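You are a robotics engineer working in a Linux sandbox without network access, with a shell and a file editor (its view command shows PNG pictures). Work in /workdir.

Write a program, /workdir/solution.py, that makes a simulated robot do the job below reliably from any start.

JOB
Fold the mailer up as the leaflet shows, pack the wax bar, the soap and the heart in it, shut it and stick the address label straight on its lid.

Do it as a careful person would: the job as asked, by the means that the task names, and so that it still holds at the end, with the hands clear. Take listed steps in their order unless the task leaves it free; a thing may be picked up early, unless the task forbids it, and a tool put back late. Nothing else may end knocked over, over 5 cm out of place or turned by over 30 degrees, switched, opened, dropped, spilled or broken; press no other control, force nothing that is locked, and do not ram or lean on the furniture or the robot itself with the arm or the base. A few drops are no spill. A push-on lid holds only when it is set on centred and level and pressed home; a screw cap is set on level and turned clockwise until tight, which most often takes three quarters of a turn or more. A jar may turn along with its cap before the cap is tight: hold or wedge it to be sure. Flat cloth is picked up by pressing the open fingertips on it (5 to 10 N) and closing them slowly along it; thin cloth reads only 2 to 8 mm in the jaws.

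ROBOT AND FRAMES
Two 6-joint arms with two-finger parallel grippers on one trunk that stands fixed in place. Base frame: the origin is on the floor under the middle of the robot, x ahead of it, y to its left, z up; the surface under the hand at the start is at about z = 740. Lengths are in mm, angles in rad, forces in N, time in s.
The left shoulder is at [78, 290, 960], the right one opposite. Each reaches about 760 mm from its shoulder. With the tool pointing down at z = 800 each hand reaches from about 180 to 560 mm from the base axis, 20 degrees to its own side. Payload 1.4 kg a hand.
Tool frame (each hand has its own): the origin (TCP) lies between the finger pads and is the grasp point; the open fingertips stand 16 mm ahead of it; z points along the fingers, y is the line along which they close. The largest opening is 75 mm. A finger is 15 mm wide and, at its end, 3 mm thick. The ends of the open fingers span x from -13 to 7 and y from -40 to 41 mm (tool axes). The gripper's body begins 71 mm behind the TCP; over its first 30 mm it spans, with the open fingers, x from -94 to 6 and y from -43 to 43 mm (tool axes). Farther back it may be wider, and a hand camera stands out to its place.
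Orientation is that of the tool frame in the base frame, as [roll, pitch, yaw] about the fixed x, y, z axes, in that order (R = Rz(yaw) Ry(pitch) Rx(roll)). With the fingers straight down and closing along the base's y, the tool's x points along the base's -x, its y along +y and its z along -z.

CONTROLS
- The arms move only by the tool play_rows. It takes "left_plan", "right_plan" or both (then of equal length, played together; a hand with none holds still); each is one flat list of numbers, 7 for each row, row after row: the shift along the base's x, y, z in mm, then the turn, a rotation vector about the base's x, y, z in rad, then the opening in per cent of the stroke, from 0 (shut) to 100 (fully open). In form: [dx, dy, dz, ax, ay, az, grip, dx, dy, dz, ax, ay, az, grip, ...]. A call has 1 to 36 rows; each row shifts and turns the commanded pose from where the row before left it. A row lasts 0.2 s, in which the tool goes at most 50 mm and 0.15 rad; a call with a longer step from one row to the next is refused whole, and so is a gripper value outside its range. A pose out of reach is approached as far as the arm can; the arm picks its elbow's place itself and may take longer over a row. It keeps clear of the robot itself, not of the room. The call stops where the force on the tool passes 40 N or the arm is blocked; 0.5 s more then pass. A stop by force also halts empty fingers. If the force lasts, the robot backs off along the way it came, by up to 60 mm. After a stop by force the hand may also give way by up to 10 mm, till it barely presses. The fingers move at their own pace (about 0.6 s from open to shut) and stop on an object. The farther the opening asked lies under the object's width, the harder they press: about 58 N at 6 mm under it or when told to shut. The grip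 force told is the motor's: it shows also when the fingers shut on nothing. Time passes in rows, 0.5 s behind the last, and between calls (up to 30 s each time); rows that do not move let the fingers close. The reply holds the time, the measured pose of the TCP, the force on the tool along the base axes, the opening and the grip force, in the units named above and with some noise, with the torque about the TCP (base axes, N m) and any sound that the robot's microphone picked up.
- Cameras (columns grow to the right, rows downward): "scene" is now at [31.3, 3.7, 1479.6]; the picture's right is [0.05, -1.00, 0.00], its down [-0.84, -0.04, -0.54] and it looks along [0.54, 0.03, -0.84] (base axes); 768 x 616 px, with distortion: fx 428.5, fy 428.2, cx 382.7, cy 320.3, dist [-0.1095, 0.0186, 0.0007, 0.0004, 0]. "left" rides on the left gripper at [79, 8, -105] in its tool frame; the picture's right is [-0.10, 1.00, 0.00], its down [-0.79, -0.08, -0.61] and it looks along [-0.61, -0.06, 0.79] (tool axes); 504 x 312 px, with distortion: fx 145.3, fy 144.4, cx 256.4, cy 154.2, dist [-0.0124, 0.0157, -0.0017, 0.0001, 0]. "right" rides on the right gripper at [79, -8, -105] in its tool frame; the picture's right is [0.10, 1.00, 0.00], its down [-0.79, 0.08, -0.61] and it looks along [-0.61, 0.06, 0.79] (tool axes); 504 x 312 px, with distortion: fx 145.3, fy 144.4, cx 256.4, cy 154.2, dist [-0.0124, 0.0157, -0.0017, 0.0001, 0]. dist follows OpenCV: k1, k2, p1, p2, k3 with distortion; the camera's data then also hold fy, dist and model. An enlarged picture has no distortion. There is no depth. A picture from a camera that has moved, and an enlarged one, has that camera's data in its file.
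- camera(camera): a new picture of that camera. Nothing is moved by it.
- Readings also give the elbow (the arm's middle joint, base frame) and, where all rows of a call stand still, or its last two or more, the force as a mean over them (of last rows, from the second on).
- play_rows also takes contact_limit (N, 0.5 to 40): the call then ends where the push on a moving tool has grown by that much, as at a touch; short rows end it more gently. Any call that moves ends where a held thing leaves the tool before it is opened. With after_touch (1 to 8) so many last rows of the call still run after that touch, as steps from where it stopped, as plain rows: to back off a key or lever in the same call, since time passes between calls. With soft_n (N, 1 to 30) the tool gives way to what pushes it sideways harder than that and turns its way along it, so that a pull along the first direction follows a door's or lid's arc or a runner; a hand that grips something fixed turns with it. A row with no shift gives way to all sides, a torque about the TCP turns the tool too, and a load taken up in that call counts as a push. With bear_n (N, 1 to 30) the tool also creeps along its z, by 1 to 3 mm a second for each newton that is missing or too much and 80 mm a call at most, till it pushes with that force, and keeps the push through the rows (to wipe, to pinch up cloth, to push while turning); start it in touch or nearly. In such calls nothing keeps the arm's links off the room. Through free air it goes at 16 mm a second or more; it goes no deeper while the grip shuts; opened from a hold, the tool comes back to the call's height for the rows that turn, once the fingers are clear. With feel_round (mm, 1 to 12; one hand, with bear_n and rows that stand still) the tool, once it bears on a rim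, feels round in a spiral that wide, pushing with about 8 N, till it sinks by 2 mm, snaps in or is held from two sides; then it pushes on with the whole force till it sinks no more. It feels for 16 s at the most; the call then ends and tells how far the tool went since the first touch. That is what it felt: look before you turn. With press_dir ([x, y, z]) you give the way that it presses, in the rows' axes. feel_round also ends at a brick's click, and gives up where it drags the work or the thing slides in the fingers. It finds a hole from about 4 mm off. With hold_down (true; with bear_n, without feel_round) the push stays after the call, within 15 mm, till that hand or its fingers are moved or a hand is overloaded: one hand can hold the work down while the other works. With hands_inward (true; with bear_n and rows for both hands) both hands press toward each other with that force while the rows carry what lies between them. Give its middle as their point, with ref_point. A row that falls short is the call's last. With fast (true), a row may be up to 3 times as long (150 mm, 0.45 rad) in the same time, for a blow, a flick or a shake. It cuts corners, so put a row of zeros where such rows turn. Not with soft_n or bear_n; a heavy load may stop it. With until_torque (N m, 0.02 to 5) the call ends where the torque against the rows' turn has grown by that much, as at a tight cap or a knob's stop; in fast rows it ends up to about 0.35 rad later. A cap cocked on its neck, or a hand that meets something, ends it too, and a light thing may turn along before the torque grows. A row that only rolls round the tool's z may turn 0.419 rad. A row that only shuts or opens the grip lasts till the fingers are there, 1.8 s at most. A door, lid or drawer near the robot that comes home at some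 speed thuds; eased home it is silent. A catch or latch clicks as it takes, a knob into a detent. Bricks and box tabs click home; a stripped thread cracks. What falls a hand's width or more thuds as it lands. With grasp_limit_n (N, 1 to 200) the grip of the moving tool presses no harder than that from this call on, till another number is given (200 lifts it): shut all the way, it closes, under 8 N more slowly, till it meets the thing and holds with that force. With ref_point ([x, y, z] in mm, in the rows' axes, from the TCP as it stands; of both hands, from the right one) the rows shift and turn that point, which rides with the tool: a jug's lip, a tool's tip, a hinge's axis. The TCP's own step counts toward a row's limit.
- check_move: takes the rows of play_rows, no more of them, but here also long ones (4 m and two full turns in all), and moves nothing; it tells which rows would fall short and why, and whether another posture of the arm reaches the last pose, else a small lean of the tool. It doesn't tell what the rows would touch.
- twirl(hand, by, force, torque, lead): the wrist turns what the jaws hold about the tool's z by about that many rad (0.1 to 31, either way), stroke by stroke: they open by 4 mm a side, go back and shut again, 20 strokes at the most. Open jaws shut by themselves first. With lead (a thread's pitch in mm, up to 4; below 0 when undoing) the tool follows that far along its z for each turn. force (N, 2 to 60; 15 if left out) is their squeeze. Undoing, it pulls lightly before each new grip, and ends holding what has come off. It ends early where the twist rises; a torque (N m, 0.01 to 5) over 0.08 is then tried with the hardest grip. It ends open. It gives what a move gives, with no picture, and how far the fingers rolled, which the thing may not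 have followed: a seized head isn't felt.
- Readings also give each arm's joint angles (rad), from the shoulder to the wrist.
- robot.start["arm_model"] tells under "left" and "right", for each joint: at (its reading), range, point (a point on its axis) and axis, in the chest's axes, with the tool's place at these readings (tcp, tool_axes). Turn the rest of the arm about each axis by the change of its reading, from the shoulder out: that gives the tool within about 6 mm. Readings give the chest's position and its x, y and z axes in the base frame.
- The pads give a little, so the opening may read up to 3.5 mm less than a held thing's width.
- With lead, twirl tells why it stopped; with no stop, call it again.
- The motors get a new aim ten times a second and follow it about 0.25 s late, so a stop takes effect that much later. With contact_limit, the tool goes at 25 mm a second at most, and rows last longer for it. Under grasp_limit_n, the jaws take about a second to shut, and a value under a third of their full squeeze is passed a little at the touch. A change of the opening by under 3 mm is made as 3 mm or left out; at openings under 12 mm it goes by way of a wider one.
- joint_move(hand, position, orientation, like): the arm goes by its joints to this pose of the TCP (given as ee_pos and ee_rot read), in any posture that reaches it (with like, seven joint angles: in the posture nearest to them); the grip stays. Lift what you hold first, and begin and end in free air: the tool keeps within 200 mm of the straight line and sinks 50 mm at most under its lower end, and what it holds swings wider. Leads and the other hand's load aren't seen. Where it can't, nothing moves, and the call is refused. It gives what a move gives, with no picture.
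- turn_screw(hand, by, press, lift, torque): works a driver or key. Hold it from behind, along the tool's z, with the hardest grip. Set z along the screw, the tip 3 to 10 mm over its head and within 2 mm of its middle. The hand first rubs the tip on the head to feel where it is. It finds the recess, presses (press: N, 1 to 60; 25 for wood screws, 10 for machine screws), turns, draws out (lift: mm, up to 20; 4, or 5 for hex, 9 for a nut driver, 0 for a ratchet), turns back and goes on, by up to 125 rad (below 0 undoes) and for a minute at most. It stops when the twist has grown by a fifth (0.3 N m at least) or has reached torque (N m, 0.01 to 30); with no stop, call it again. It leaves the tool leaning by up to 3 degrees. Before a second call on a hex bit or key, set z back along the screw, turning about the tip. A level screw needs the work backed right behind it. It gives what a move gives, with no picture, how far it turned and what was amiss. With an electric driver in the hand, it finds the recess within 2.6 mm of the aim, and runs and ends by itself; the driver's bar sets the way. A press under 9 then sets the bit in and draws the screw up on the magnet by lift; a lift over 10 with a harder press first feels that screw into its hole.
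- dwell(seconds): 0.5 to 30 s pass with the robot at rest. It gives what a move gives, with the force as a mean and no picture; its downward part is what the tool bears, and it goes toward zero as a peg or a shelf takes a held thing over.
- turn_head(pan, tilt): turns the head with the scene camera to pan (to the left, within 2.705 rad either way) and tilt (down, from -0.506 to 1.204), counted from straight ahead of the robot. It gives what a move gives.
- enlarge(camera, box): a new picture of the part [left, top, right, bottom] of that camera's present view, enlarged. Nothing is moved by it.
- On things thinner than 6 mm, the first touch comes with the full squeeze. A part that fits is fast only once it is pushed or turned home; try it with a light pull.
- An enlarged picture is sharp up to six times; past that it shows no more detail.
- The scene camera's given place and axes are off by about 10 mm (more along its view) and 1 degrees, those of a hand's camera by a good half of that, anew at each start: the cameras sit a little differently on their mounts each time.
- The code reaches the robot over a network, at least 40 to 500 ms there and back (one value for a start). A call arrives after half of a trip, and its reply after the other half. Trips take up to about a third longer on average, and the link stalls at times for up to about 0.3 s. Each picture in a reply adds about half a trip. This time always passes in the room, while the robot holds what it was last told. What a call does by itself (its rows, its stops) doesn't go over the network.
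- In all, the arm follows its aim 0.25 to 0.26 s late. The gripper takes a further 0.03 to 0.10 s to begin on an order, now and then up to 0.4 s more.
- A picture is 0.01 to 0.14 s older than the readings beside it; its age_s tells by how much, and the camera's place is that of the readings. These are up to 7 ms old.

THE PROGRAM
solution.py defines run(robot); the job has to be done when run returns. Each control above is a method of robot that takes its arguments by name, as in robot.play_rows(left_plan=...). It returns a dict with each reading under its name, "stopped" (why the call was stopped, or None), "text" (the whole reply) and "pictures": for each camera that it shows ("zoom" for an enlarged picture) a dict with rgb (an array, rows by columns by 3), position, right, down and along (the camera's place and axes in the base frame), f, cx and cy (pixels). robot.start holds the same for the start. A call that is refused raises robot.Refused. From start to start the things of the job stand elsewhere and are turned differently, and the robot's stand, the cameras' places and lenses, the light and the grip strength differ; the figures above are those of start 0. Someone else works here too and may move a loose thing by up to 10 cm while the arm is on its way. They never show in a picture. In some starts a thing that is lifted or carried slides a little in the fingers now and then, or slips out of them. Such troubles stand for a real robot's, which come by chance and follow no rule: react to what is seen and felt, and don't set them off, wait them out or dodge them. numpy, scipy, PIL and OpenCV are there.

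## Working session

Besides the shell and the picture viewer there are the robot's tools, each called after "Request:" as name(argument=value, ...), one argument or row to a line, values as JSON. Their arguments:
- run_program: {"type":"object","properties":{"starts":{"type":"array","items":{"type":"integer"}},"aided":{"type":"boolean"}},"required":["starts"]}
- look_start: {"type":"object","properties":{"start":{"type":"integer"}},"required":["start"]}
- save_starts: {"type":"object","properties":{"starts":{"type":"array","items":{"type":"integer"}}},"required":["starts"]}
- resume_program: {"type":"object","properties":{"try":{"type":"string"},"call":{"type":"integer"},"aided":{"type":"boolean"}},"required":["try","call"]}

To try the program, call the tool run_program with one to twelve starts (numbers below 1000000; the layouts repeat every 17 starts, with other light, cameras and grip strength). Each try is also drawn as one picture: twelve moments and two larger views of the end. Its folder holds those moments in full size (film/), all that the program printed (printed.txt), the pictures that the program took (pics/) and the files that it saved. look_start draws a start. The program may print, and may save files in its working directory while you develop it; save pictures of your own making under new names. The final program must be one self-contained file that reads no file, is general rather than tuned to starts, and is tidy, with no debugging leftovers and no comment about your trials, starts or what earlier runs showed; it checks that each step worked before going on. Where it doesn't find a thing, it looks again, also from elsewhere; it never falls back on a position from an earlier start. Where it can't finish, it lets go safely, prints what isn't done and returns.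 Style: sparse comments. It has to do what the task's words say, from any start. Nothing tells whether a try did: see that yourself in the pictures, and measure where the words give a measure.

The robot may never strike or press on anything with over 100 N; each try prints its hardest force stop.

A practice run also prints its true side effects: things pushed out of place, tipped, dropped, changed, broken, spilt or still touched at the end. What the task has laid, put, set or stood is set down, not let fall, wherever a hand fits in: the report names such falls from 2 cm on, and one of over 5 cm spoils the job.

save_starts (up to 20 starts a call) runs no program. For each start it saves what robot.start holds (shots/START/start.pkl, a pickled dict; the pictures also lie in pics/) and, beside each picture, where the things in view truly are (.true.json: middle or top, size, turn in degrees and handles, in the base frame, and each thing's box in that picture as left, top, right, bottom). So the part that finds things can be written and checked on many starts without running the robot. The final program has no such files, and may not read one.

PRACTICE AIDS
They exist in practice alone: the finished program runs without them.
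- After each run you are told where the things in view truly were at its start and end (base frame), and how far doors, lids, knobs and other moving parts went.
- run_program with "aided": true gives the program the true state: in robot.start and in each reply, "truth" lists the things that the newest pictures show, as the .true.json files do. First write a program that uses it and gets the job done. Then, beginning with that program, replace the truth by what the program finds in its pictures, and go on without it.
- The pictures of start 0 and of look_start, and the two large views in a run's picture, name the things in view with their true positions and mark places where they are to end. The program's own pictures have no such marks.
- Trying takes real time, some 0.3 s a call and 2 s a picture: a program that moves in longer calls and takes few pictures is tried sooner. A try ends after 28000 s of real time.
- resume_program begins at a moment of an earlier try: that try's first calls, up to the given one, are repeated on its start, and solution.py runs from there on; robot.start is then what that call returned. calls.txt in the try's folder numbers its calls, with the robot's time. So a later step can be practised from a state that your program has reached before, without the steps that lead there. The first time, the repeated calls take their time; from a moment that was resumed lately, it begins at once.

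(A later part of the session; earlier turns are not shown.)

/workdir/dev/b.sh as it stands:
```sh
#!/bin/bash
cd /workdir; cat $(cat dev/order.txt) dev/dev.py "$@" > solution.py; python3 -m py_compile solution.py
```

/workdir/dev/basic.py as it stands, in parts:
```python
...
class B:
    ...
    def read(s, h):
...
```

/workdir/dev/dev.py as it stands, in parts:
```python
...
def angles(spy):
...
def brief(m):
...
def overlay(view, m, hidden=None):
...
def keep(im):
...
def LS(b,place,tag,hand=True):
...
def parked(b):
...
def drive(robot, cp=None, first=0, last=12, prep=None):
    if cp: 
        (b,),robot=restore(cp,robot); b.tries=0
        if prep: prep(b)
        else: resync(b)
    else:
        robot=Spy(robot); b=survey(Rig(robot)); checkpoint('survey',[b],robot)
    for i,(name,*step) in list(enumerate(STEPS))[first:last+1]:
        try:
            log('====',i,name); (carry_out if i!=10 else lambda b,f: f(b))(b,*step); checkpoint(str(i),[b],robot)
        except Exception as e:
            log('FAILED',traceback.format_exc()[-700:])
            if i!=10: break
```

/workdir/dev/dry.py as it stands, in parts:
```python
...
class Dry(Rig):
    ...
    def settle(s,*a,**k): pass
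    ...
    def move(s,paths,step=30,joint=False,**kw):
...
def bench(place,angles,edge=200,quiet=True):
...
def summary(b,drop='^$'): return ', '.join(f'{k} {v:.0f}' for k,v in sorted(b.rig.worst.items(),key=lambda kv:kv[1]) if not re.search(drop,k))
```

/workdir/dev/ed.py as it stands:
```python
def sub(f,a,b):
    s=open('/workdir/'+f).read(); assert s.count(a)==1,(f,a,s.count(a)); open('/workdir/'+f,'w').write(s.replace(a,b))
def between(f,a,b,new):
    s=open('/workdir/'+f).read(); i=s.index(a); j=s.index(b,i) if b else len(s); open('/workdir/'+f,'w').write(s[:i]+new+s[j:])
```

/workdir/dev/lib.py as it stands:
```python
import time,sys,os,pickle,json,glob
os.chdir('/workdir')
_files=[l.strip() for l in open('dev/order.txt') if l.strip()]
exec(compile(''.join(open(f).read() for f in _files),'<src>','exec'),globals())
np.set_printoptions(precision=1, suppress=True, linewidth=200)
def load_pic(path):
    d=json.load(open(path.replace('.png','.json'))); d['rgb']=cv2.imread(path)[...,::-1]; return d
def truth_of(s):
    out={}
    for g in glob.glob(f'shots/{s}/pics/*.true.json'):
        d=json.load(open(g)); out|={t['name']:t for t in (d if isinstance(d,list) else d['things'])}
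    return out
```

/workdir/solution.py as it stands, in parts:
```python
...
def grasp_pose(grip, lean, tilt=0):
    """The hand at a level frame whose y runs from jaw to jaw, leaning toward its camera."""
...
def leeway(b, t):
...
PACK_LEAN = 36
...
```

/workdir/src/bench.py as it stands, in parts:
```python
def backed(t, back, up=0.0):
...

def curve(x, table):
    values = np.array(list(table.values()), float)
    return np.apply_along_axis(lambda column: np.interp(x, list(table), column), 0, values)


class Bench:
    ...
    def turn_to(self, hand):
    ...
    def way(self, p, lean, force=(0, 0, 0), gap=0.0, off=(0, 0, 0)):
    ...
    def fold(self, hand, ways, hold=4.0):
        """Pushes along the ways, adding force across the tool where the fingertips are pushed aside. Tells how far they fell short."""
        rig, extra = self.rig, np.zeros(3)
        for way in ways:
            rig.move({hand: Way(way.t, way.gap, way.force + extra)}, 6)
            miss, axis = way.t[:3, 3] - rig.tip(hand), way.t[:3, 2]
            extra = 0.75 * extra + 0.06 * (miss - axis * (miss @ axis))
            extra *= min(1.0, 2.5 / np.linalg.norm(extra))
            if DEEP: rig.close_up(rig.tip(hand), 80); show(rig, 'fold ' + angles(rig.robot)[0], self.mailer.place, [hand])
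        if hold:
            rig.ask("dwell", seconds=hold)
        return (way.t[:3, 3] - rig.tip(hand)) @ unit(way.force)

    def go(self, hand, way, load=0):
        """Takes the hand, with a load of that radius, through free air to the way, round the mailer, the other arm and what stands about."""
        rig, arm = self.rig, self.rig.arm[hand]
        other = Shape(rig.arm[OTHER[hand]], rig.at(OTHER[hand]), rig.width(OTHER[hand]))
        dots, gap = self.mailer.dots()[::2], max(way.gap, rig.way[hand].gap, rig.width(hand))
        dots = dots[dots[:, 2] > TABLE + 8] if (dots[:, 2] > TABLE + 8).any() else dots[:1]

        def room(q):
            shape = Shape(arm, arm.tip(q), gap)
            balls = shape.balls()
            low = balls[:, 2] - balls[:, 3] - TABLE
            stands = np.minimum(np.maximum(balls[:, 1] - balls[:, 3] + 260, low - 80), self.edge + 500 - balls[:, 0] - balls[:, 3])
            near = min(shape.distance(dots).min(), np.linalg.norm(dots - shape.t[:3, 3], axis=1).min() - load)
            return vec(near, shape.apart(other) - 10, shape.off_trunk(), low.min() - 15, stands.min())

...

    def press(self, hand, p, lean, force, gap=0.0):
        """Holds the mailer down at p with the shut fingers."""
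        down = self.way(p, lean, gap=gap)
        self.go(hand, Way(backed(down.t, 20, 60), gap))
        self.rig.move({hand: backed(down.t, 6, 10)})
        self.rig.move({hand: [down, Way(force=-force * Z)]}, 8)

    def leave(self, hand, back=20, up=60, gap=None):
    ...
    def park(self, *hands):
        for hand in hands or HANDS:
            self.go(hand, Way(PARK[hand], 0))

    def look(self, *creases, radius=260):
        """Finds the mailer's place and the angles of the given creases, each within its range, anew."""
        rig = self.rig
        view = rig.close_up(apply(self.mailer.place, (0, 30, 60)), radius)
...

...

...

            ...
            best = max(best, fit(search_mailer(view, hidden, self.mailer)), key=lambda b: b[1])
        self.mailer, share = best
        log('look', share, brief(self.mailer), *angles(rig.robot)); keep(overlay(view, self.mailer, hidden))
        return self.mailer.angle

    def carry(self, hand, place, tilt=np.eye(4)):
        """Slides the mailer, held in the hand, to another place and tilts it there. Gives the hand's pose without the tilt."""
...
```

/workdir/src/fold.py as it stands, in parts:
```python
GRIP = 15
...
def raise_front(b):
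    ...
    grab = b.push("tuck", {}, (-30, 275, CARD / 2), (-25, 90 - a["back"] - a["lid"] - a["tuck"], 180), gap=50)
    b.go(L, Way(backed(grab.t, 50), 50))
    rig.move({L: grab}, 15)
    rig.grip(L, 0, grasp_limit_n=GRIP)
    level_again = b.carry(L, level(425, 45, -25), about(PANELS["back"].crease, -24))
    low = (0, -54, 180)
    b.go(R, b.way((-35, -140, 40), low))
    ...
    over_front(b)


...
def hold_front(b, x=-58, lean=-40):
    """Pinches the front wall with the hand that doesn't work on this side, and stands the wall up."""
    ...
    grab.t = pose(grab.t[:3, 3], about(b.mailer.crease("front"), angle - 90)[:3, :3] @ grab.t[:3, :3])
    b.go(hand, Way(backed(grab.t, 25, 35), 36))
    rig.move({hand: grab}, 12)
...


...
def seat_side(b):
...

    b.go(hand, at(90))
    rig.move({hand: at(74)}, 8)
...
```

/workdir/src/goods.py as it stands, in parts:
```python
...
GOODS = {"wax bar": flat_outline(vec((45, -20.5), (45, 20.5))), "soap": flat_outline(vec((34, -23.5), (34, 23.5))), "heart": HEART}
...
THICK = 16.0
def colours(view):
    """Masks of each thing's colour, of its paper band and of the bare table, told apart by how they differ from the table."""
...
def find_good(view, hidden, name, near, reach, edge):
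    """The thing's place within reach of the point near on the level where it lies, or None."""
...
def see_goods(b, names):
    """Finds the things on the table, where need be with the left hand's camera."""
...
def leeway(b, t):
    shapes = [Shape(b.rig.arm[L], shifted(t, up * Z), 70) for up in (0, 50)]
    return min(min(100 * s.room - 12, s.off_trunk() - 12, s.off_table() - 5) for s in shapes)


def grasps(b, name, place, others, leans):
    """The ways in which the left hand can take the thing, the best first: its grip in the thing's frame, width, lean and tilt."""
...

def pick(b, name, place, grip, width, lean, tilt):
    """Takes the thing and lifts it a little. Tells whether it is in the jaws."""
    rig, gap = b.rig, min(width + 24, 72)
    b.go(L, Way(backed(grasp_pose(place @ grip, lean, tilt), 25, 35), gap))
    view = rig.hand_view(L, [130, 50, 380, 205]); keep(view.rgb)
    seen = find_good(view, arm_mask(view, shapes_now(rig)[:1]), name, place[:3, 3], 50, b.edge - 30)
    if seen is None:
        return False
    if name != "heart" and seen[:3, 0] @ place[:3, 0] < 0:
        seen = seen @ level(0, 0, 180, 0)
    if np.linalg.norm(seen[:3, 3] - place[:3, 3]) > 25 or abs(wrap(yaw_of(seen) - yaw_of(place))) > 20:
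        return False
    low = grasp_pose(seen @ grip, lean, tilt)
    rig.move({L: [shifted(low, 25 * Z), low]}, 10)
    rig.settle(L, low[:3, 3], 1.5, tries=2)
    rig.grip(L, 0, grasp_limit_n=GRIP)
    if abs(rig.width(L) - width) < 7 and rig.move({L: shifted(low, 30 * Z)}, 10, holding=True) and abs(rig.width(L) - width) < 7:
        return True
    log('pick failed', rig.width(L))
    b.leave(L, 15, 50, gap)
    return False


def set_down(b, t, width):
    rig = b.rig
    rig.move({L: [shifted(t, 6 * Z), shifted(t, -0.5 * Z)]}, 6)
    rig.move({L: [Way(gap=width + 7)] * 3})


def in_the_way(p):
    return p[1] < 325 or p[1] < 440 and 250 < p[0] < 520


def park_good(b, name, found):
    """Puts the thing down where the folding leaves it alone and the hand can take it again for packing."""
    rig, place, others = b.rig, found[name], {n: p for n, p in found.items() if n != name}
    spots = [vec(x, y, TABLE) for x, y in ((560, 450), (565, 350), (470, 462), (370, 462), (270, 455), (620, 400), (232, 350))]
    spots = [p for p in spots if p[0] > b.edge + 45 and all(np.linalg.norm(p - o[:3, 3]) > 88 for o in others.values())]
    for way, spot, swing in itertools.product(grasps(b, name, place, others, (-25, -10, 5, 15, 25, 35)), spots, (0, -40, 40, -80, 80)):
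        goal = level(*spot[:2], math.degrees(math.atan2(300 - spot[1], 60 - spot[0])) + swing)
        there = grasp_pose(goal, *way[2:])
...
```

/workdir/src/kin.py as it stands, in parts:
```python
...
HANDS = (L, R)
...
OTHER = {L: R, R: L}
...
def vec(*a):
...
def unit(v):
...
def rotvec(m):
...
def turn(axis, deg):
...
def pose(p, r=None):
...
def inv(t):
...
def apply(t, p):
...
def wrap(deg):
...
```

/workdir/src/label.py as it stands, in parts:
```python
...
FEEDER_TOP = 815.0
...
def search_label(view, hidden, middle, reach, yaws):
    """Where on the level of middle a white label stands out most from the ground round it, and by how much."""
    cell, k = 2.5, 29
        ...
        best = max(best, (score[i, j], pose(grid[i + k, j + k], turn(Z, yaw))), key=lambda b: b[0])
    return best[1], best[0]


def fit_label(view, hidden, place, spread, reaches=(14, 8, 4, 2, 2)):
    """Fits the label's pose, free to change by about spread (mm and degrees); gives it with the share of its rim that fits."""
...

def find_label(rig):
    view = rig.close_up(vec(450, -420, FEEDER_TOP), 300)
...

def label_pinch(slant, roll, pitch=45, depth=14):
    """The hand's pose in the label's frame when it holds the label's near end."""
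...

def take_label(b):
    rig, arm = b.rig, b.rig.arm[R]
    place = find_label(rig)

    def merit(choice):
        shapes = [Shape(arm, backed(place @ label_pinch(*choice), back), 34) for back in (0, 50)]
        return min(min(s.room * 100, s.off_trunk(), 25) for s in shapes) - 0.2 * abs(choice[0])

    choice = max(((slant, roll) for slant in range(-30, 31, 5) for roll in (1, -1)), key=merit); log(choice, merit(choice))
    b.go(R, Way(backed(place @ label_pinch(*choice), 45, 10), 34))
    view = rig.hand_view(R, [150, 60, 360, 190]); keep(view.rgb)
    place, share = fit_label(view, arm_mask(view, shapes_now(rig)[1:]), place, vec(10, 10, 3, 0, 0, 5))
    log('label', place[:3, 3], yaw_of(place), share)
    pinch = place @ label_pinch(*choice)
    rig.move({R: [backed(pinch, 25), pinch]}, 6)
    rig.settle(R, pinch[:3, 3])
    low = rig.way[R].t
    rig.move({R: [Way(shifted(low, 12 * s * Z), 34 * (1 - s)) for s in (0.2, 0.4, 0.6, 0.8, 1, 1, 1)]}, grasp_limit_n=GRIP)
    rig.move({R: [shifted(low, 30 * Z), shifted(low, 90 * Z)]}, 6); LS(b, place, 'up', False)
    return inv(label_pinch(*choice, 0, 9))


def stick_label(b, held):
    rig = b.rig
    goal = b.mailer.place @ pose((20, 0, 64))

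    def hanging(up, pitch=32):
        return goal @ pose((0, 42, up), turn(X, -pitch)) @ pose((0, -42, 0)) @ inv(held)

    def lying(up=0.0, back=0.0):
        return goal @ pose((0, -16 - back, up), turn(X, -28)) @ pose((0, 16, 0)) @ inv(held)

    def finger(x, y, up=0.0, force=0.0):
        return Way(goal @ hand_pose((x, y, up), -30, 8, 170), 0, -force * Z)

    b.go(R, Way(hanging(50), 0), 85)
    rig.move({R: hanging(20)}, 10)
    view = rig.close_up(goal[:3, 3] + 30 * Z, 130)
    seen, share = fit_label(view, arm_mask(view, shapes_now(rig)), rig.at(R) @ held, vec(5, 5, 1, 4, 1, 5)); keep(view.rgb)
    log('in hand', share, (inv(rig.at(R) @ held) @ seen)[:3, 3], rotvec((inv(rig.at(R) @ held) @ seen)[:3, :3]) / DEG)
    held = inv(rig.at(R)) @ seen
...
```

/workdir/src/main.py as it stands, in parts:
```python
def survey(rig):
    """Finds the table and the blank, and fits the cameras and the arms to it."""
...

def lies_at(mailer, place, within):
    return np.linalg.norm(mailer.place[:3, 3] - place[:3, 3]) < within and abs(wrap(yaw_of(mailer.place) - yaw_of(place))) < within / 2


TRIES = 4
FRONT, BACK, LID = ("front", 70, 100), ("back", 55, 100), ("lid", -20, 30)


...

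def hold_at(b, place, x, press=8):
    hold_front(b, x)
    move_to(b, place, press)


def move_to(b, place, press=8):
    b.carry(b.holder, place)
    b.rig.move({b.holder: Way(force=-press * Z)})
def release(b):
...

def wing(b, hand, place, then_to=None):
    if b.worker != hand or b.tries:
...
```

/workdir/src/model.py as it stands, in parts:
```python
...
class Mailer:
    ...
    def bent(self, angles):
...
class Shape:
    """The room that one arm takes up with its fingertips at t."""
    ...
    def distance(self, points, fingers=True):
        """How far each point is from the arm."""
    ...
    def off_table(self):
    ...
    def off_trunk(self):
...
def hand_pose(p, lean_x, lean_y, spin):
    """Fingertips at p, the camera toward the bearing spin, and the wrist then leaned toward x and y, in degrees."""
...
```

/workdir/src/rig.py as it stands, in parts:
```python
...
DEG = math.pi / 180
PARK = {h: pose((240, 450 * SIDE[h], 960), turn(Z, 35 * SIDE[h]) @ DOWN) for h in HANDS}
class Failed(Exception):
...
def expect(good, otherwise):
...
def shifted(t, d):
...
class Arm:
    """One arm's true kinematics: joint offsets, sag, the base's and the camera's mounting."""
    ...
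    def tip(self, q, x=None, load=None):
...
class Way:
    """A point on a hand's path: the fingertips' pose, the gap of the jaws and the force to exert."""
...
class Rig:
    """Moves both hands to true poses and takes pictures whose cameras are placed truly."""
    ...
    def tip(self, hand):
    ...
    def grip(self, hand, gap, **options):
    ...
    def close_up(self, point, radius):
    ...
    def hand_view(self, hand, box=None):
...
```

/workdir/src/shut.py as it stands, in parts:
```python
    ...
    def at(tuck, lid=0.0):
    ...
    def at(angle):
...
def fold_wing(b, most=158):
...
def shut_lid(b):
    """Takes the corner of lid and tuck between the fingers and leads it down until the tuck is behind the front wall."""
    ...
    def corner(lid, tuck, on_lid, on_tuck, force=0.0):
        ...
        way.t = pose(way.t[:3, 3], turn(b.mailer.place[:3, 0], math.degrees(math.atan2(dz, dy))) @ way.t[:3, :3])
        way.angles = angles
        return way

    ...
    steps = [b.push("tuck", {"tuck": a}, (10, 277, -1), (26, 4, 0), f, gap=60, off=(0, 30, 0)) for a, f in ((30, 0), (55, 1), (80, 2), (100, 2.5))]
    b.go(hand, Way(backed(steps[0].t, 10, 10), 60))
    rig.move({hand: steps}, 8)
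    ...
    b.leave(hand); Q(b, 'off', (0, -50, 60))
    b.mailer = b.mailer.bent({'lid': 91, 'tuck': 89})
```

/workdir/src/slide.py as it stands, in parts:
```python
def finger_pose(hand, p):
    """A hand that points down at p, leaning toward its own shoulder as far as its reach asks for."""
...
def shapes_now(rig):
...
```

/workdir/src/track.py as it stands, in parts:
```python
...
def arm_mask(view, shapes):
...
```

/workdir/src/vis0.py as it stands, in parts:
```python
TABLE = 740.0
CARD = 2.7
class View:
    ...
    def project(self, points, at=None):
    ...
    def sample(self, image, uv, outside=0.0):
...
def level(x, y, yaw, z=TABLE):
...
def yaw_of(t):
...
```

```bash
cd /workdir; cat > dev/d8.py <<'E'
exec(open('/workdir/dev/dry.py').read())
G=[]
def log(*a):
    if a[0]=='go': G.append(a[2])
def S(*a,**k): pass
Q=LS=keep=S
F={f'{h} {e}':90 for h in HANDS for e in ('front ear','back ear','outer','top','inner')}|{'front':89,'back':89,'tuck':45,'lid':0,'left wing':87,'right wing':87}
for X0,Y0 in ((395,45),(420,45),(420,25)):
  for wx,wy in ((-150,0),(-170,0),(-200,20)):
    out=[]
    for sp in ((560, 450), (565, 350), (470, 462), (370, 462), (270, 455), (620, 400), (232, 350)):
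      for sw in (0,40,-40):
        b=bench(level(X0,Y0,-60),F,quiet=2); G.clear()
        def inside(x, up=0.0, back=0.0, y=0): return backed(grasp_pose(b.mailer.place @ level(x, 4+y, -90, CARD + up), PACK_LEAN, -np.clip(x,-35,35) / 6), back)
        g=grasp_pose(level(*sp,math.degrees(math.atan2(300 - sp[1], 60 - sp[0]))+sw),PACK_LEAN)
        if leeway(b,g)<0: continue
        b.rig.way[L]=Way(shifted(g,30*Z),45)
        w=inside(wx,20,95,wy); b.go(L,Way(w,45),50); out.append(G[0] if G else 0)
    b.rig.worst={}; b.rig.move({L:[inside(-120,20,95),inside(-17,20,95)]})
    print(X0,Y0,wx,wy,out,w[:3,3],summary(b))
E
python3 dev/d8.py
```

```text
395 45 -150 0 [12, 12, 12, 12, 12, 12, 12, 12, 12, 12, 12, 6, 1, 12, 12, 12] [282.5 142.8 847. ] 
395 45 -170 0 [12, 12, 12, 12, 12, 12, 4, 4, 12, 1, 1, 1, 2, 12, 12, 12] [272.5 160.2 847. ] 
395 45 -200 20 [4, 12, 12, 12, 12, 12, 0, 0, 0, 1, 1, 1, 2, 12, 12, 12] [274.9 196.1 847. ] 
420 45 -150 0 [12, 12, 12, 12, 12, 12, 12, 4, 12, 1, 0, 1, 0, 12, 12, 12] [307.5 142.8 847. ] 
420 45 -170 0 [12, 12, 12, 12, 12, 12, 4, 4, 4, 1, 0, 1, 0, 12, 12, 12] [297.5 160.2 847. ] 
420 45 -200 20 [1, 4, 1, 9, 9, 9, 0, 0, 0, 0, 0, 1, 0, 9, 9, 9] [299.9 196.1 847. ] 
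420 25 -150 0 [12, 12, 12, 12, 12, 12, 12, 4, 12, 1, 0, 1, 0, 12, 12, 12] [307.5 122.8 847. ] 
420 25 -170 0 [12, 12, 12, 12, 12, 12, 1, 1, 4, 1, 0, 1, 0, 12, 12, 12] [297.5 140.2 847. ] 
420 25 -200 20 [0, 4, 0, 4, 9, 9, 0, 0, 0, 0, 0, 1, 0, 12, 12, 9] [299.9 176.1 847. ] 
```

```bash
cd /workdir; cat > /tmp/d.py <<'E'
exec(open('/workdir/dev/d8.py').read().split('for X0')[0])
for X0,Y0 in ((395,45),(420,45)):
  for vx,vy,vz,bear in ((-265,70,50,-105),(-250,50,55,-110),(-250,50,55,-90),(-280,50,55,-120)):
    out=[]
    for sp in ((560, 450), (565, 350), (470, 462), (370, 462), (270, 455), (620, 400), (232, 350)):
      for sw in (0,40,-40):
        b=bench(level(X0,Y0,-60),F,quiet=2); G.clear()
        def inside(x, up=0.0, back=0.0, y=0): return backed(grasp_pose(b.mailer.place @ level(x, 4+y, -90, CARD + up), PACK_LEAN, -np.clip(x,-35,35) / 6), back)
        g=grasp_pose(level(*sp,math.degrees(math.atan2(300 - sp[1], 60 - sp[0]))+sw),PACK_LEAN)
        if leeway(b,g)<0: continue
        b.rig.way[L]=Way(shifted(g,38*Z),45)
        w=grasp_pose(b.mailer.place@level(vx,vy,bear,vz),PACK_LEAN); b.go(L,Way(w,45),50); out.append(G[0] if G else 0)
    b.rig.worst={}; b.rig.move({L:[inside(-150,15,95),inside(-17,15,95)]})
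    print(X0,Y0,vx,vy,out,w[:3,3],summary(b))
E
python3 /tmp/d.py
```

```text
395 45 -265 70 [0, 0, 0, 0, 0, 0, 0, 0, 0, 0, 0, 0, 1, 0, 0, 0] [326.3 310.3 796. ] 
395 45 -250 50 [0, 0, 0, 0, 0, 0, 0, 0, 0, 0, 0, 0, 2, 0, 0, 0] [316.5 287.1 801. ] 
395 45 -250 50 [0, 0, 0, 0, 0, 0, 0, 0, 0, 0, 0, 0, 0, 0, 0, 0] [316.1 288.1 801. ] 
395 45 -280 50 [0, 0, 0, 0, 0, 0, 0, 0, 0, 0, 0, 0, 2, 0, 0, 0] [301.6 312.5 801. ] 
420 45 -265 70 [0, 0, 0, 0, 0, 0, 0, 0, 0, 0, 0, 0, 0, 0, 0, 0] [351.3 310.3 796. ] 
420 45 -250 50 [0, 0, 0, 0, 0, 0, 0, 0, 0, 0, 0, 0, 1, 0, 0, 0] [341.5 287.1 801. ] 
420 45 -250 50 [0, 0, 0, 0, 0, 0, 0, 0, 0, 0, 0, 0, 0, 0, 0, 0] [341.1 288.1 801. ] 
420 45 -280 50 [0, 0, 0, 0, 0, 0, 0, 0, 0, 0, 0, 0, 2, 0, 0, 0] [326.6 312.5 801. ] 
```

```bash
cd /workdir; python3 - <<'E'
exec(open('dev/ed.py').read())
# bench: guard, holder state, look elsewhere
sub('src/bench.py','''    def press(self, hand, p, lean, force, gap=0.0):
        """Holds the mailer down at p with the shut fingers."""
        down = self.way(p, lean, gap=gap)
        self.go(hand, Way(backed(down.t, 20, 60), gap))
''','''    def parked(self, hand):
        return np.linalg.norm(self.rig.tip(hand) - PARK[hand][:3, 3]) < 40

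    def unmoved(self):
        """Tells whether the mailer still lies where it did."""
        before = self.mailer
        self.look()
        if not lies_at(self.mailer, before.place, 12):
            return False
        self.mailer = before
        return True

    def approach(self, hand, way):
        self.go(hand, way)
        expect(not self.parked(OTHER[hand]) or self.unmoved(), "the mailer has been moved")

    def press(self, hand, p, lean, force, gap=0.0):
        """Holds the mailer down at p with the shut fingers."""
        down = self.way(p, lean, gap=gap)
        self.approach(hand, Way(backed(down.t, 20, 60), gap))
''')
sub('src/bench.py','''def curve(x, table):''','''def lies_at(mailer, place, within):
    return np.linalg.norm(mailer.place[:3, 3] - place[:3, 3]) < within and abs(wrap(yaw_of(mailer.place) - yaw_of(place))) < within / 2


def curve(x, table):''')
between('src/main.py','def lies_at(','TRIES =','')
sub('src/bench.py','''        return (way.t[:3, 3] - rig.tip(hand)) @ unit(way.force)
''','')
sub('src/bench.py',''' where the fingertips are pushed aside. Tells how far they fell short."""''',''' where the fingertips are pushed aside, and holds the last."""''')
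sub('src/bench.py','''        for hand in hands or HANDS:
            self.go(hand, Way(PARK[hand], 0))
''','''        for hand in hands or HANDS:
            if not self.parked(hand):
                self.go(hand, Way(PARK[hand], 0))
''')
sub('src/bench.py','''        self.mailer, share = best
        log('look', share, brief(self.mailer), *angles(rig.robot)); keep(overlay(view, self.mailer, hidden))
''','''        log('look', best[1], brief(best[0]), *angles(rig.robot)); keep(overlay(view, best[0], hidden))
        if best[1] > 0.25:
            self.mailer = best[0]
        else:
            expect(radius < 400, "the mailer is not to be made out")
            self.look(*creases, radius=420)
''')
sub('src/fold.py','''    b.go(L, Way(backed(grab.t, 50), 50))''','''    b.approach(L, Way(backed(grab.t, 50), 50))''')
sub('src/fold.py','''    rig.grip(L, 0, grasp_limit_n=GRIP)
    level_again''','''    rig.grip(L, 0, grasp_limit_n=GRIP)
    expect(rig.width(L) > 1, "the tuck is not in the fingers")
    level_again''')
sub('src/fold.py','''    b.go(hand, Way(backed(grab.t, 25, 35), 36))''','''    b.approach(hand, Way(backed(grab.t, 25, 35), 36))''')
sub('src/fold.py','''    b.go(hand, at(90))''','''    b.approach(hand, at(90))''')
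sub('src/shut.py','''    b.go(hand, Way(backed(steps[0].t, 10, 10), 60))''','''    b.approach(hand, Way(backed(steps[0].t, 10, 10), 60))''')
sub('src/shut.py','''        way.angles = angles
''','')
sub('src/shut.py','''    b.mailer = b.mailer.bent({'lid': 91, 'tuck': 89})
''','')

# goods
sub('src/goods.py','''    shapes = [Shape(b.rig.arm[L], shifted(t, up * Z), 70) for up in (0, 50)]
    return min(min(100 * s.room - 12, s.off_trunk() - 12, s.off_table() - 5) for s in shapes)
''','''    shapes, dots = [Shape(b.rig.arm[L], shifted(t, up * Z), 70) for up in (0, 50)], b.standing()[::3]
    return min(min(100 * s.room - 12, s.off_trunk() - 12, s.off_table() - 5, s.distance(dots).min()) for s in shapes)
''')
sub('src/bench.py','''        dots, gap = self.mailer.dots()[::2], max(way.gap, rig.way[hand].gap, rig.width(hand))
        dots = dots[dots[:, 2] > TABLE + 8] if (dots[:, 2] > TABLE + 8).any() else dots[:1]
''','''        dots, gap = self.standing(), max(way.gap, rig.way[hand].gap, rig.width(hand))
''')
sub('src/bench.py','''    def go(self, hand, way, load=0):''','''    def standing(self):
        """Points on what stands up of the mailer."""
        dots = self.mailer.dots()[::2]
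        return np.concatenate([dots[dots[:, 2] > TABLE + 8], [self.mailer.place[:3, 3]]])

    def go(self, hand, way, load=0):''')
between('src/goods.py','def pick(',None,'''def pick(b, name, place, grip, width, lean, tilt):
    """Takes the thing and lifts it a little. Gives the pose of the hand where it took it, or None."""
    rig, gap = b.rig, min(width + 24, 72)
    b.go(L, Way(backed(grasp_pose(place @ grip, lean, tilt), 25, 35), gap))
    view = rig.hand_view(L, [130, 50, 380, 205]); keep(view.rgb)
    seen = find_good(view, arm_mask(view, shapes_now(rig)[:1]), name, place[:3, 3], 50, b.edge - 30)
    if seen is None:
        return None
    if name != "heart" and seen[:3, 0] @ place[:3, 0] < 0:
        seen = seen @ level(0, 0, 180, 0)
    if np.linalg.norm(seen[:3, 3] - place[:3, 3]) > 25 or abs(wrap(yaw_of(seen) - yaw_of(place))) > 20:
        return None
    low = grasp_pose(seen @ grip, lean, tilt)
    rig.move({L: [shifted(low, 25 * Z), low]}, 10)
    rig.settle(L, low[:3, 3], 1.5, tries=2)
    rig.grip(L, 0, grasp_limit_n=GRIP)
    if abs(rig.width(L) - width) < 7 and rig.move({L: shifted(low, 38 * Z)}, 10, holding=True) and abs(rig.width(L) - width) < 7:
        return low
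    log('pick failed', rig.width(L))
    rig.move({L: shifted(low, 3 * Z)} if rig.width(L) > 10 else {L: Way()}, 10)
    b.leave(L, 15, 50, gap)
    return None


def set_down(b, t, width):
    rig = b.rig
    rig.move({L: [shifted(t, 6 * Z), shifted(t, -0.5 * Z)]}, 6)
    rig.move({L: [Way(gap=width + 5)] * 3})


def put_on_table(b, t, width):
    if b.rig.width(L) > 10 and b.go(L, Way(shifted(t, 40 * Z), 0), 50):
        set_down(b, t, width)
        b.leave(L, 15, 50, width + 16)


def draw_near(b, place):
    """Draws a thing that can't be grasped where it lies toward the free part of the table, with a finger on its top."""
    top = place[:3, 3] + THICK * Z
    toward = unit(vec(400, 380, top[2]) - top)
    start, end = finger_pose(L, top), finger_pose(L, top + 90 * toward)
    b.go(L, Way(shifted(start, 45 * Z), 0))
    b.rig.move({L: [start, Way(force=-5 * Z), Way(end, 0, 2 * toward - 5 * Z)]}, 10)
    b.leave(L)


def in_the_way(p):
    return p[1] < 325 or p[1] < 440 and 250 < p[0] < 520


def park_good(b, name, found):
    """Puts the thing down where the folding leaves it alone and the hand can take it again for packing."""
    place, others = found[name], {n: p for n, p in found.items() if n != name}
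    spots = [vec(x, y, TABLE) for x, y in ((560, 450), (565, 350), (470, 462), (370, 462), (270, 455), (620, 400), (232, 350))]
    spots = [p for p in spots if p[0] > b.edge + 45 and all(np.linalg.norm(p - o[:3, 3]) > 88 for o in others.values())]
    for way, spot, swing in itertools.product(grasps(b, name, place, others, (-25, -10, 5, 15, 25, 35, 45)), spots, (0, -40, 40, -80, 80)):
        goal = level(*spot[:2], math.degrees(math.atan2(300 - spot[1], 60 - spot[0])) + swing)
        there = grasp_pose(goal, *way[2:])
        if min(leeway(b, there), leeway(b, grasp_pose(goal, PACK_LEAN))) > 4:
            log('park', name, way[1:], spot, swing)
            if pick(b, name, place, *way) is not None:
                put_on_table(b, there, way[1])
            break
    else:
        draw_near(b, place)
    b.park(L)


def clear_goods(b):
    for _ in range(6):
        found = see_goods(b, GOODS)
        left = [n for n, p in found.items() if in_the_way(p[:3, 3])]
        if not left:
            return b.park(L)
        park_good(b, max(left, key=lambda n: found[n][1, 3]), found)
    raise Failed("the goods can't be moved out of the way")


PACK_LEAN = 36


def packed(b):
    """The things whose colour shows on the mailer's floor."""
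    view = b.rig.close_up(apply(b.mailer.place, (0, 0, 20)), 330); keep(view.rgb)
    own, grid = colours(view)[0], np.mgrid[-86:87:2, -56:57:2, 14:15].reshape(3, -1).T
    uv = view.project(apply(b.mailer.place, grid))
    seen = {n: grid[view.sample(own[n], uv) > 0.5] for n in GOODS}
    log('packed', {n: (len(p), p.mean(0)[:2] if len(p) else 0) for n, p in seen.items()})
    return [n for n, p in seen.items() if len(p) > 70]


def pack_good(b, name, x, found):
    """Carries the thing low round the lid and in from the front, and sets it down at x."""
    rig, others = b.rig, {n: p for n, p in found.items() if n != name}
    ways = [way for way in grasps(b, name, found[name], others, (PACK_LEAN,)) if way[3] == 0]
    if not ways:
        return park_good(b, name, found)

    def inside(x, up=0.0, back=0.0, y=4):
        return backed(grasp_pose(b.mailer.place @ level(x, y, -90, CARD + up), PACK_LEAN, -np.clip(x, -35, 35) / 6), back)

    width, taken, way_in = ways[0][1], pick(b, name, found[name], *ways[0]), [inside(-250, 52, y=50), inside(-150, 15, 95), inside(x / 2, 15, 95)]
    if taken is None:
        return b.park(L)
    if b.go(L, Way(way_in[0], 0), 50) and b.unmoved() and rig.move({L: way_in[1:] + [inside(x, 54, 14), inside(x, 22)]}, 18, holding=True):
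        set_down(b, inside(x), width); S(b, name, rad=150)
        rig.move({L: inside(x, 24)}, 10)
        if name == "soap":
            rig.move({L: [Way(inside(-3, 24), 0)] * 4 + [inside(-3)] + [Way(gap=g) for g in range(6, 63, 8)] + [Way(gap=62)] * 2}, 10)
            rig.move({L: [Way(gap=52), inside(-3, 24)]}, 10); S(b, 'spread', rad=150)
        rig.move({L: [inside(0, 54, 14), *way_in[::-1]]}, 28)
    else:
        put_on_table(b, taken, width)
    b.park(L)
''')

# label
between('src/label.py','def find_label(','def label_pinch(','''def find_label(b):
    """Finds the label on its feeder, where need be with the right hand's camera."""
    rig, middle = b.rig, vec(450, -420, FEEDER_TOP)
    for y in (None, -330, -450):
        if y:
            b.go(R, Way(hand_pose((400, y, FEEDER_TOP + 170), -10, 0, 180), 75))
        view = rig.hand_view(R) if y else rig.close_up(middle, 300)
        place = search_label(view, arm_mask(view, shapes_now(rig)), middle, 230, range(-180, 0, 4))
        view = view if y else rig.close_up(place[:3, 3], 110)
        place, share = fit_label(view, arm_mask(view, shapes_now(rig)), place, vec(10, 10, 0, 0, 0, 10))
        log('label', place[:3, 3], yaw_of(place), share)
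        if share > 0.6:
            return place
    raise Failed("the label is not to be seen on its feeder")


''')
sub('src/label.py','''    return best[1], best[0]
''','''    return best[1]
''')
sub('src/label.py',''' from the ground round it, and by how much."""''',''' from the ground round it."""''')
between('src/label.py','def take_label(',None,'''def take_label(b):
    """Peels the label off its feeder. Gives its pose in the hand."""
    rig, arm = b.rig, b.rig.arm[R]
    place = find_label(b)

    def merit(choice):
        shapes = [Shape(arm, backed(place @ label_pinch(*choice), back), 34) for back in (0, 50)]
        return min(min(s.room * 100, s.off_trunk(), 25) for s in shapes) - 0.2 * abs(choice[0])

    choice = max(((slant, roll) for slant in range(-30, 31, 5) for roll in (1, -1)), key=merit); log(choice, merit(choice))
    b.go(R, Way(backed(place @ label_pinch(*choice), 45, 10), 34))
    view = rig.hand_view(R, [150, 60, 360, 190]); keep(view.rgb)
    place, share = fit_label(view, arm_mask(view, shapes_now(rig)[1:]), place, vec(10, 10, 3, 0, 0, 5))
    log('label', place[:3, 3], yaw_of(place), share)
    expect(share > 0.6, "the label is not where it was")
    pinch = place @ label_pinch(*choice)
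    rig.move({R: [backed(pinch, 25), pinch]}, 6)
    rig.settle(R, pinch[:3, 3])
    low = rig.way[R].t
    rig.move({R: [Way(shifted(low, 12 * s * Z), 34 * (1 - s)) for s in (0.2, 0.4, 0.6, 0.8, 1, 1, 1)]}, grasp_limit_n=GRIP)
    rig.move({R: [shifted(low, 30 * Z), shifted(low, 90 * Z)]}, 6); LS(b, place, 'up', False)
    return inv(label_pinch(*choice, 0, 7))


def label_goal(b):
    return b.mailer.place @ pose((20, 0, 64))


def label_in_hand(rig, held):
    """The label's pose in the hand as it is seen. The view is too flat to tell how far it stands out."""
    view = rig.close_up((rig.at(R) @ held)[:3, 3], 130)
    seen, share = fit_label(view, arm_mask(view, shapes_now(rig)), rig.at(R) @ held, vec(5, 5, 1, 4, 1, 5)); keep(view.rgb)
    change, pinch = inv(rig.at(R) @ held) @ seen, pose((0, -35, 0))
    log('in hand', share, change[:3, 3], rotvec(change[:3, :3]) / DEG)
    expect(share > 0.45, "the label is not in the fingers")
    return held @ pinch @ level(apply(change, pinch[:3, 3])[0], 0, yaw_of(change), 0) @ inv(pinch)


def stick_label(b, held):
    rig = b.rig

    def hanging(up):
        return label_goal(b) @ pose((0, 42, up), turn(X, -34)) @ pose((0, -42, 0)) @ inv(held)

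    def finger(x, y, up=0.0, force=0.0):
        return Way(label_goal(b) @ hand_pose((x, y, up), -30, 8, 170), 0, -force * Z)

    for _ in range(3):
        b.go(R, Way(hanging(50), 0), 85)
        if b.unmoved():
            break
    for up in (24, 14):
        rig.move({R: hanging(up)}, 10)
        held = label_in_hand(rig, held)
    goal = label_goal(b)
    rig.move({R: [hanging(12), hanging(3)]}, 4)
    rig.move({R: goal @ pose((0, -22, 1), turn(X, -28)) @ pose((0, 22, 0)) @ inv(held)}, 4); LS(b, goal, 'lying', False)
    b.go(L, Way(backed(finger(0, 22).t, 20, 30), 0))
    rig.move({L: [finger(0, 22, 6), finger(0, 22), finger(0, 22, 0, 7)]}, 6)
    end = rig.way[R].t
    rig.move({R: [Way(end @ pose((0, 6 * np.sign(end[2, 1]), 0)), 14)] * 3})
    rig.move({R: [shifted(rig.way[R].t, -back * goal[:3, 1] + up * Z) for back, up in ((25, 0), (50, 30))]}, 4); LS(b, goal, 'off', False)
    b.park(R)
    rig.move({L: [finger(0, 22), finger(0, 22, 8)]}, 8)
    for x, y in ((0, -10), (0, -34), (-22, -34), (-22, 0), (-22, 34), (0, 34), (22, 34), (22, 0), (22, -34)):
        rig.move({L: [finger(x, y, 8), finger(x, y), finger(x, y, 0, 6), finger(x, y), finger(x, y, 8)]}, 12)
    b.leave(L)
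    b.park(L); S(b, 'end', rad=150)


def check_label(b):
    rig = b.rig
    b.look()
    view = rig.close_up(label_goal(b)[:3, 3], 130)
    hidden = arm_mask(view, shapes_now(rig))
    place = search_label(view, hidden, label_goal(b)[:3, 3], 30, yaw_of(b.mailer.place) + np.arange(-20, 21, 4))
    place, share = fit_label(view, hidden, place, vec(10, 10, 0, 0, 0, 10))
    on_lid = inv(b.mailer.place) @ place; log('on lid', share, on_lid[:3, 3], yaw_of(on_lid))
    expect(share > 0.6 and abs(on_lid[0, 3]) < 55 and abs(on_lid[1, 3] - 1.5) < 16, "the label is not all on the lid")
    expect(abs(yaw_of(on_lid)) < 5, "the label is askew")
''')

between('src/main.py','def hold_at(','def move_to(','''def hold_at(b, place, x, press=8):
    if b.parked(b.holder):
        hold_front(b, x)
    move_to(b, place, press)


''')
between('src/main.py','def wing(',None,'''def wing(b, hand, place):
    b.turn_to(hand)
    hold_at(b, place, -45, 10)
    b.look(LID)
    fold_wing(b, 158 + 5 * b.tries)
    b.park(hand)
    if hand == L:
        b.carry(b.holder, packing_place(b))
    release(b)
    expect(b.look(LID, ("wing", 0, 120), ("tuck", 10, 90))[b.name("wing")] > 82, "the wing doesn't stay folded")


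def packing_place(b):
    return level(max(395, b.edge + 125), 45, -60)


def bring_back(b):
    b.turn_to(L)
    if not lies_at(b.mailer, packing_place(b), 28):
        hold_at(b, packing_place(b), -45)
        release(b)
        b.look()


def pack(b):
    """Sets the wax bar and the soap down side by side, parts them with the jaws and sets the heart between them."""
    for _ in range(7):
        inside = packed(b)
        left = [n for n in GOODS if n not in inside]
        if not left:
            return
        bring_back(b)
        pack_good(b, left[0], {"wax bar": -35, "soap": 33, "heart": -3}[left[0]], see_goods(b, left))
        b.look()
    raise Failed("the goods don't stay in the mailer")


def shut(b):
    if b.mailer.angle["lid"] < 20:
        bring_back(b)
    shut_lid(b)
    b.park()
    b.mailer = b.mailer.bent({"tuck": 89})
    expect(b.look(("lid", -10, 92))["lid"] > 85, "the lid doesn't stay shut")
    b.mailer = b.mailer.bent({"lid": 90.5})
    b.look()


def label(b):
    stick_label(b, take_label(b))


STEPS = (("moving the goods aside", clear_goods),
         ("raising the back wall", back_wall),
         ("raising the front wall", front_wall),
         ("folding the right ears", ears, R, level(400, 45, -90)),
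         ("folding the left ears", ears, L, level(385, 0, -90)),
         ("rolling the left wall", side_wall, L, level(400, 0, -90), level(400, 0, -90)),
         ("rolling the right wall", side_wall, R, level(400, 150, -90), level(400, 60, -90)),
         ("folding the tuck", tuck),
         ("folding the right wing", wing, R, level(390, 50, -90)),
         ("folding the left wing", wing, L, level(380, -45, -90)),
         ("packing the goods", pack),
         ("shutting the lid", shut),
         ("sticking the label on", label),
         ("checking the label", check_label))


def let_go(b):
    for hand in (b.worker, b.holder):
        if not b.parked(hand):
            b.leave(hand, 30, 40, gap=min(b.rig.width(hand) + 20, 75))
            b.park(hand)


def carry_out(b, step, *arguments):
    """Does a step. Where it fails, the hands let go, and it is begun again from what is seen then."""
    for b.tries in range(TRIES):
        try:
            if b.tries:
                b.look()
            return step(b, *arguments)
        except (Failed, b.rig.robot.Refused) as failure:
            print("Trouble:", failure); log('RETRY', failure)
            let_go(b)
    raise Failed("it failed again and again")


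def run(robot):
    todo = list(STEPS)
    try:
        b = survey(Rig(robot))
        while todo:
            carry_out(b, *todo[0][1:])
            todo.pop(0)
        print("The mailer is folded, packed, shut and labelled.")
    except (Failed, robot.Refused) as failure:
        print(f"Stopped, as {failure}. Not done:", ", ".join(name for name, *_ in todo))
''')
sub('dev/dev.py','last=12','last=13')
sub('dev/dev.py',"(carry_out if i!=10 else lambda b,f: f(b))(b,*step)","carry_out(b,*step)")
E
cat > dev/d9.py <<'E'
exec(open('/workdir/dev/dry.py').read())
def log(*a):
    if a[0]=='go': print(a,end=' ')
def S(*a,**k): pass
Q=LS=keep=S
F={f'{h} {e}':90 for h in HANDS for e in ('front ear','back ear','outer','top','inner')}|{'front':89,'back':89,'tuck':45,'lid':0,'left wing':87,'right wing':87}
def pick(b,name,place,grip,width,lean,tilt):
    low=grasp_pose(place@grip,lean,tilt); b.rig.way[L]=Way(shifted(low,38*Z),width); return low
def label_in_hand(rig,held): return held
for X0 in (395,417):
    for name,x in (('wax bar',-35),('soap',33),('heart',-3)):
        b=bench(level(X0,45,-60),F,quiet=2); pack_good(b,name,x,{name:level(470,462,20)}); print(X0,name,summary(b))
    b=bench(level(X0,45,-60),F,quiet=2); b.turn_to(L); shut_lid(b); print('shut',summary(b,'lid|tuck'))
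    for ch in ((0,1),(20,1),(-20,1),(0,-1)):
        b=bench(level(X0+7,45,-60),F|{'lid':90,'tuck':89},quiet=2); stick_label(b,inv(label_pinch(*ch,0,7))); print('label',ch,summary(b))
E
python3 dev/d9.py
```

```text
395 wax bar L trunk -8, L:tuck -0
395 soap L trunk -8, L:tuck -0
395 heart L trunk -8
shut 
('go', 'right', 2, 0.0) ('go', 'right', 3, 0.0) label (0, 1) 
('go', 'right', 2, 0.0) ('go', 'right', 3, 0.0) label (20, 1) R:lid -5, R:tuck -5, R:front -5, R:right outer -4, R:right front ear -3, R:right inner -1, R:right top -1
('go', 'right', 2, 0.0) ('go', 'right', 3, 0.0) label (-20, 1) 
('go', 'right', 2, 0.0) ('go', 'right', 13, 0.0) label (0, -1) 
417 wax bar L:tuck -0
417 soap L:tuck -0
417 heart 
shut 
('go', 'right', 2, 0.0) ('go', 'right', 3, 0.0) label (0, 1) 
('go', 'right', 2, 0.0) ('go', 'right', 3, 0.0) label (20, 1) R:lid -5, R:tuck -5, R:front -5, R:right outer -4, R:right front ear -3, R:right inner -1, R:right top -1
('go', 'right', 2, 0.0) ('go', 'right', 3, 0.0) label (-20, 1) 
('go', 'right', 2, 0.0) ('go', 'right', 1, 0.0) label (0, -1) 
```

```bash
cd /workdir; python3 - <<'E'
exec(open('dev/ed.py').read())
between('src/main.py','def packing_place(','def bring_back(','')
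s=open('src/main.py').read().replace('packing_place(b)','PACKING').replace('TRIES = 4\n','TRIES = 4\nPACKING = level(417, 45, -60)\n'); open('src/main.py','w').write(s)
sub('src/goods.py','''    rig.move({L: shifted(low, 3 * Z)} if rig.width(L) > 10 else {L: Way()}, 10)
''','''    if rig.width(L) > 25:
        rig.move({L: shifted(low, 2 * Z)}, 10)
''')
sub('src/goods.py','''    if abs(rig.width(L) - width) < 7 and rig.move({L: shifted(low, 38 * Z)}, 10, holding=True) and abs(rig.width(L) - width) < 7:''',
'''    if holds(rig, width) and rig.move({L: shifted(low, 38 * Z)}, 10, holding=True) and holds(rig, width):''')
sub('src/goods.py','''def pick(b,''','''def holds(rig, width):
    return abs(rig.width(L) - width) < 7


def pick(b,''')
between('src/goods.py','def put_on_table(','def draw_near(','''def put_on_table(b, t, width):
    if holds(b.rig, width):
        b.go(L, Way(shifted(t, 40 * Z), 0), 50)
    if b.rig.width(L) > 30:
        set_down(b, t, width)
        b.leave(L, 15, 50, width + 16)


''')
sub('src/main.py','''def let_go(b):
    for hand in (b.worker, b.holder):
        if not b.parked(hand):
            b.leave(hand, 30, 40, gap=min(b.rig.width(hand) + 20, 75))
''','''def let_go(b):
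    rig = b.rig
    if rig.way[L].gap == 0 and rig.width(L) > 35 and b.mailer.angle["left wing"] > 60:
        set_down(b, shifted(rig.way[L].t, (TABLE + 8 - rig.tip(L)[2]) * Z), rig.width(L))
    for hand in (b.worker, b.holder):
        if not b.parked(hand):
            b.leave(hand, 30, 40, gap=min(rig.width(hand) + 20, 75))
''')
E
cat > dev/d8.py <<'E'
exec(open('/workdir/dev/dry.py').read())
def log(*a): pass
def S(*a,**k): pass
Q=LS=keep=S
def label_in_hand(rig,held): return held
F={f'{h} {e}':90 for h in HANDS for e in ('front ear','back ear','outer','top','inner','wing')}|{'front':89,'back':89,'tuck':89,'lid':90}
arm=Arm(R)
for s in range(17):
    t=truth_of(s)['address label']; place=level(t['centre'][0]-8,t['centre'][1],t['yaw'],815)
    def merit(choice):
        shapes = [Shape(arm, backed(place @ label_pinch(*choice), back), 34) for back in (0, 50)]
        return min(min(s.room * 100, s.off_trunk(), 25) for s in shapes) - 0.2 * abs(choice[0])
    ch = max(((slant, roll) for slant in range(-30, 31, 5) for roll in (1, -1)), key=merit)
    b=bench(level(424,45,-60),F,quiet=2); stick_label(b,inv(label_pinch(*ch,0,7)))
    print(s,t['centre'][:2],t['yaw'],ch,round(merit(ch)),summary(b)[:60])
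E
python3 dev/d8.py
```

```text
0 [460.0, -385.0] -90.0 (0, 1) 25 
1 [445.0, -344.0] -123.0 (0, -1) 25 
2 [305.0, -453.0] -78.0 (30, 1) 19 R:right outer -13, R:right top -12, R:lid -11, R:front -11, 
3 [513.0, -461.0] -53.0 (0, 1) 25 
4 [385.0, -379.0] -63.0 (0, 1) 25 
5 [353.0, -499.0] -85.0 (0, 1) 25 
6 [503.0, -386.0] -93.0 (0, 1) 25 
7 [440.0, -376.0] -116.0 (0, -1) 25 
8 [312.0, -362.0] -90.0 (5, 1) 8 
9 [577.0, -362.0] -81.0 (0, 1) 25 
10 [437.0, -408.0] -79.0 (0, 1) 25 
11 [353.0, -448.0] -78.0 (0, 1) 25 
12 [386.0, -350.0] -126.0 (0, -1) 25 
13 [563.0, -370.0] -72.0 (0, 1) 25 
14 [600.0, -397.0] -56.0 (0, 1) 25 
15 [412.0, -370.0] -126.0 (0, -1) 25 
16 [459.0, -469.0] -84.0 (0, 1) 25 
```

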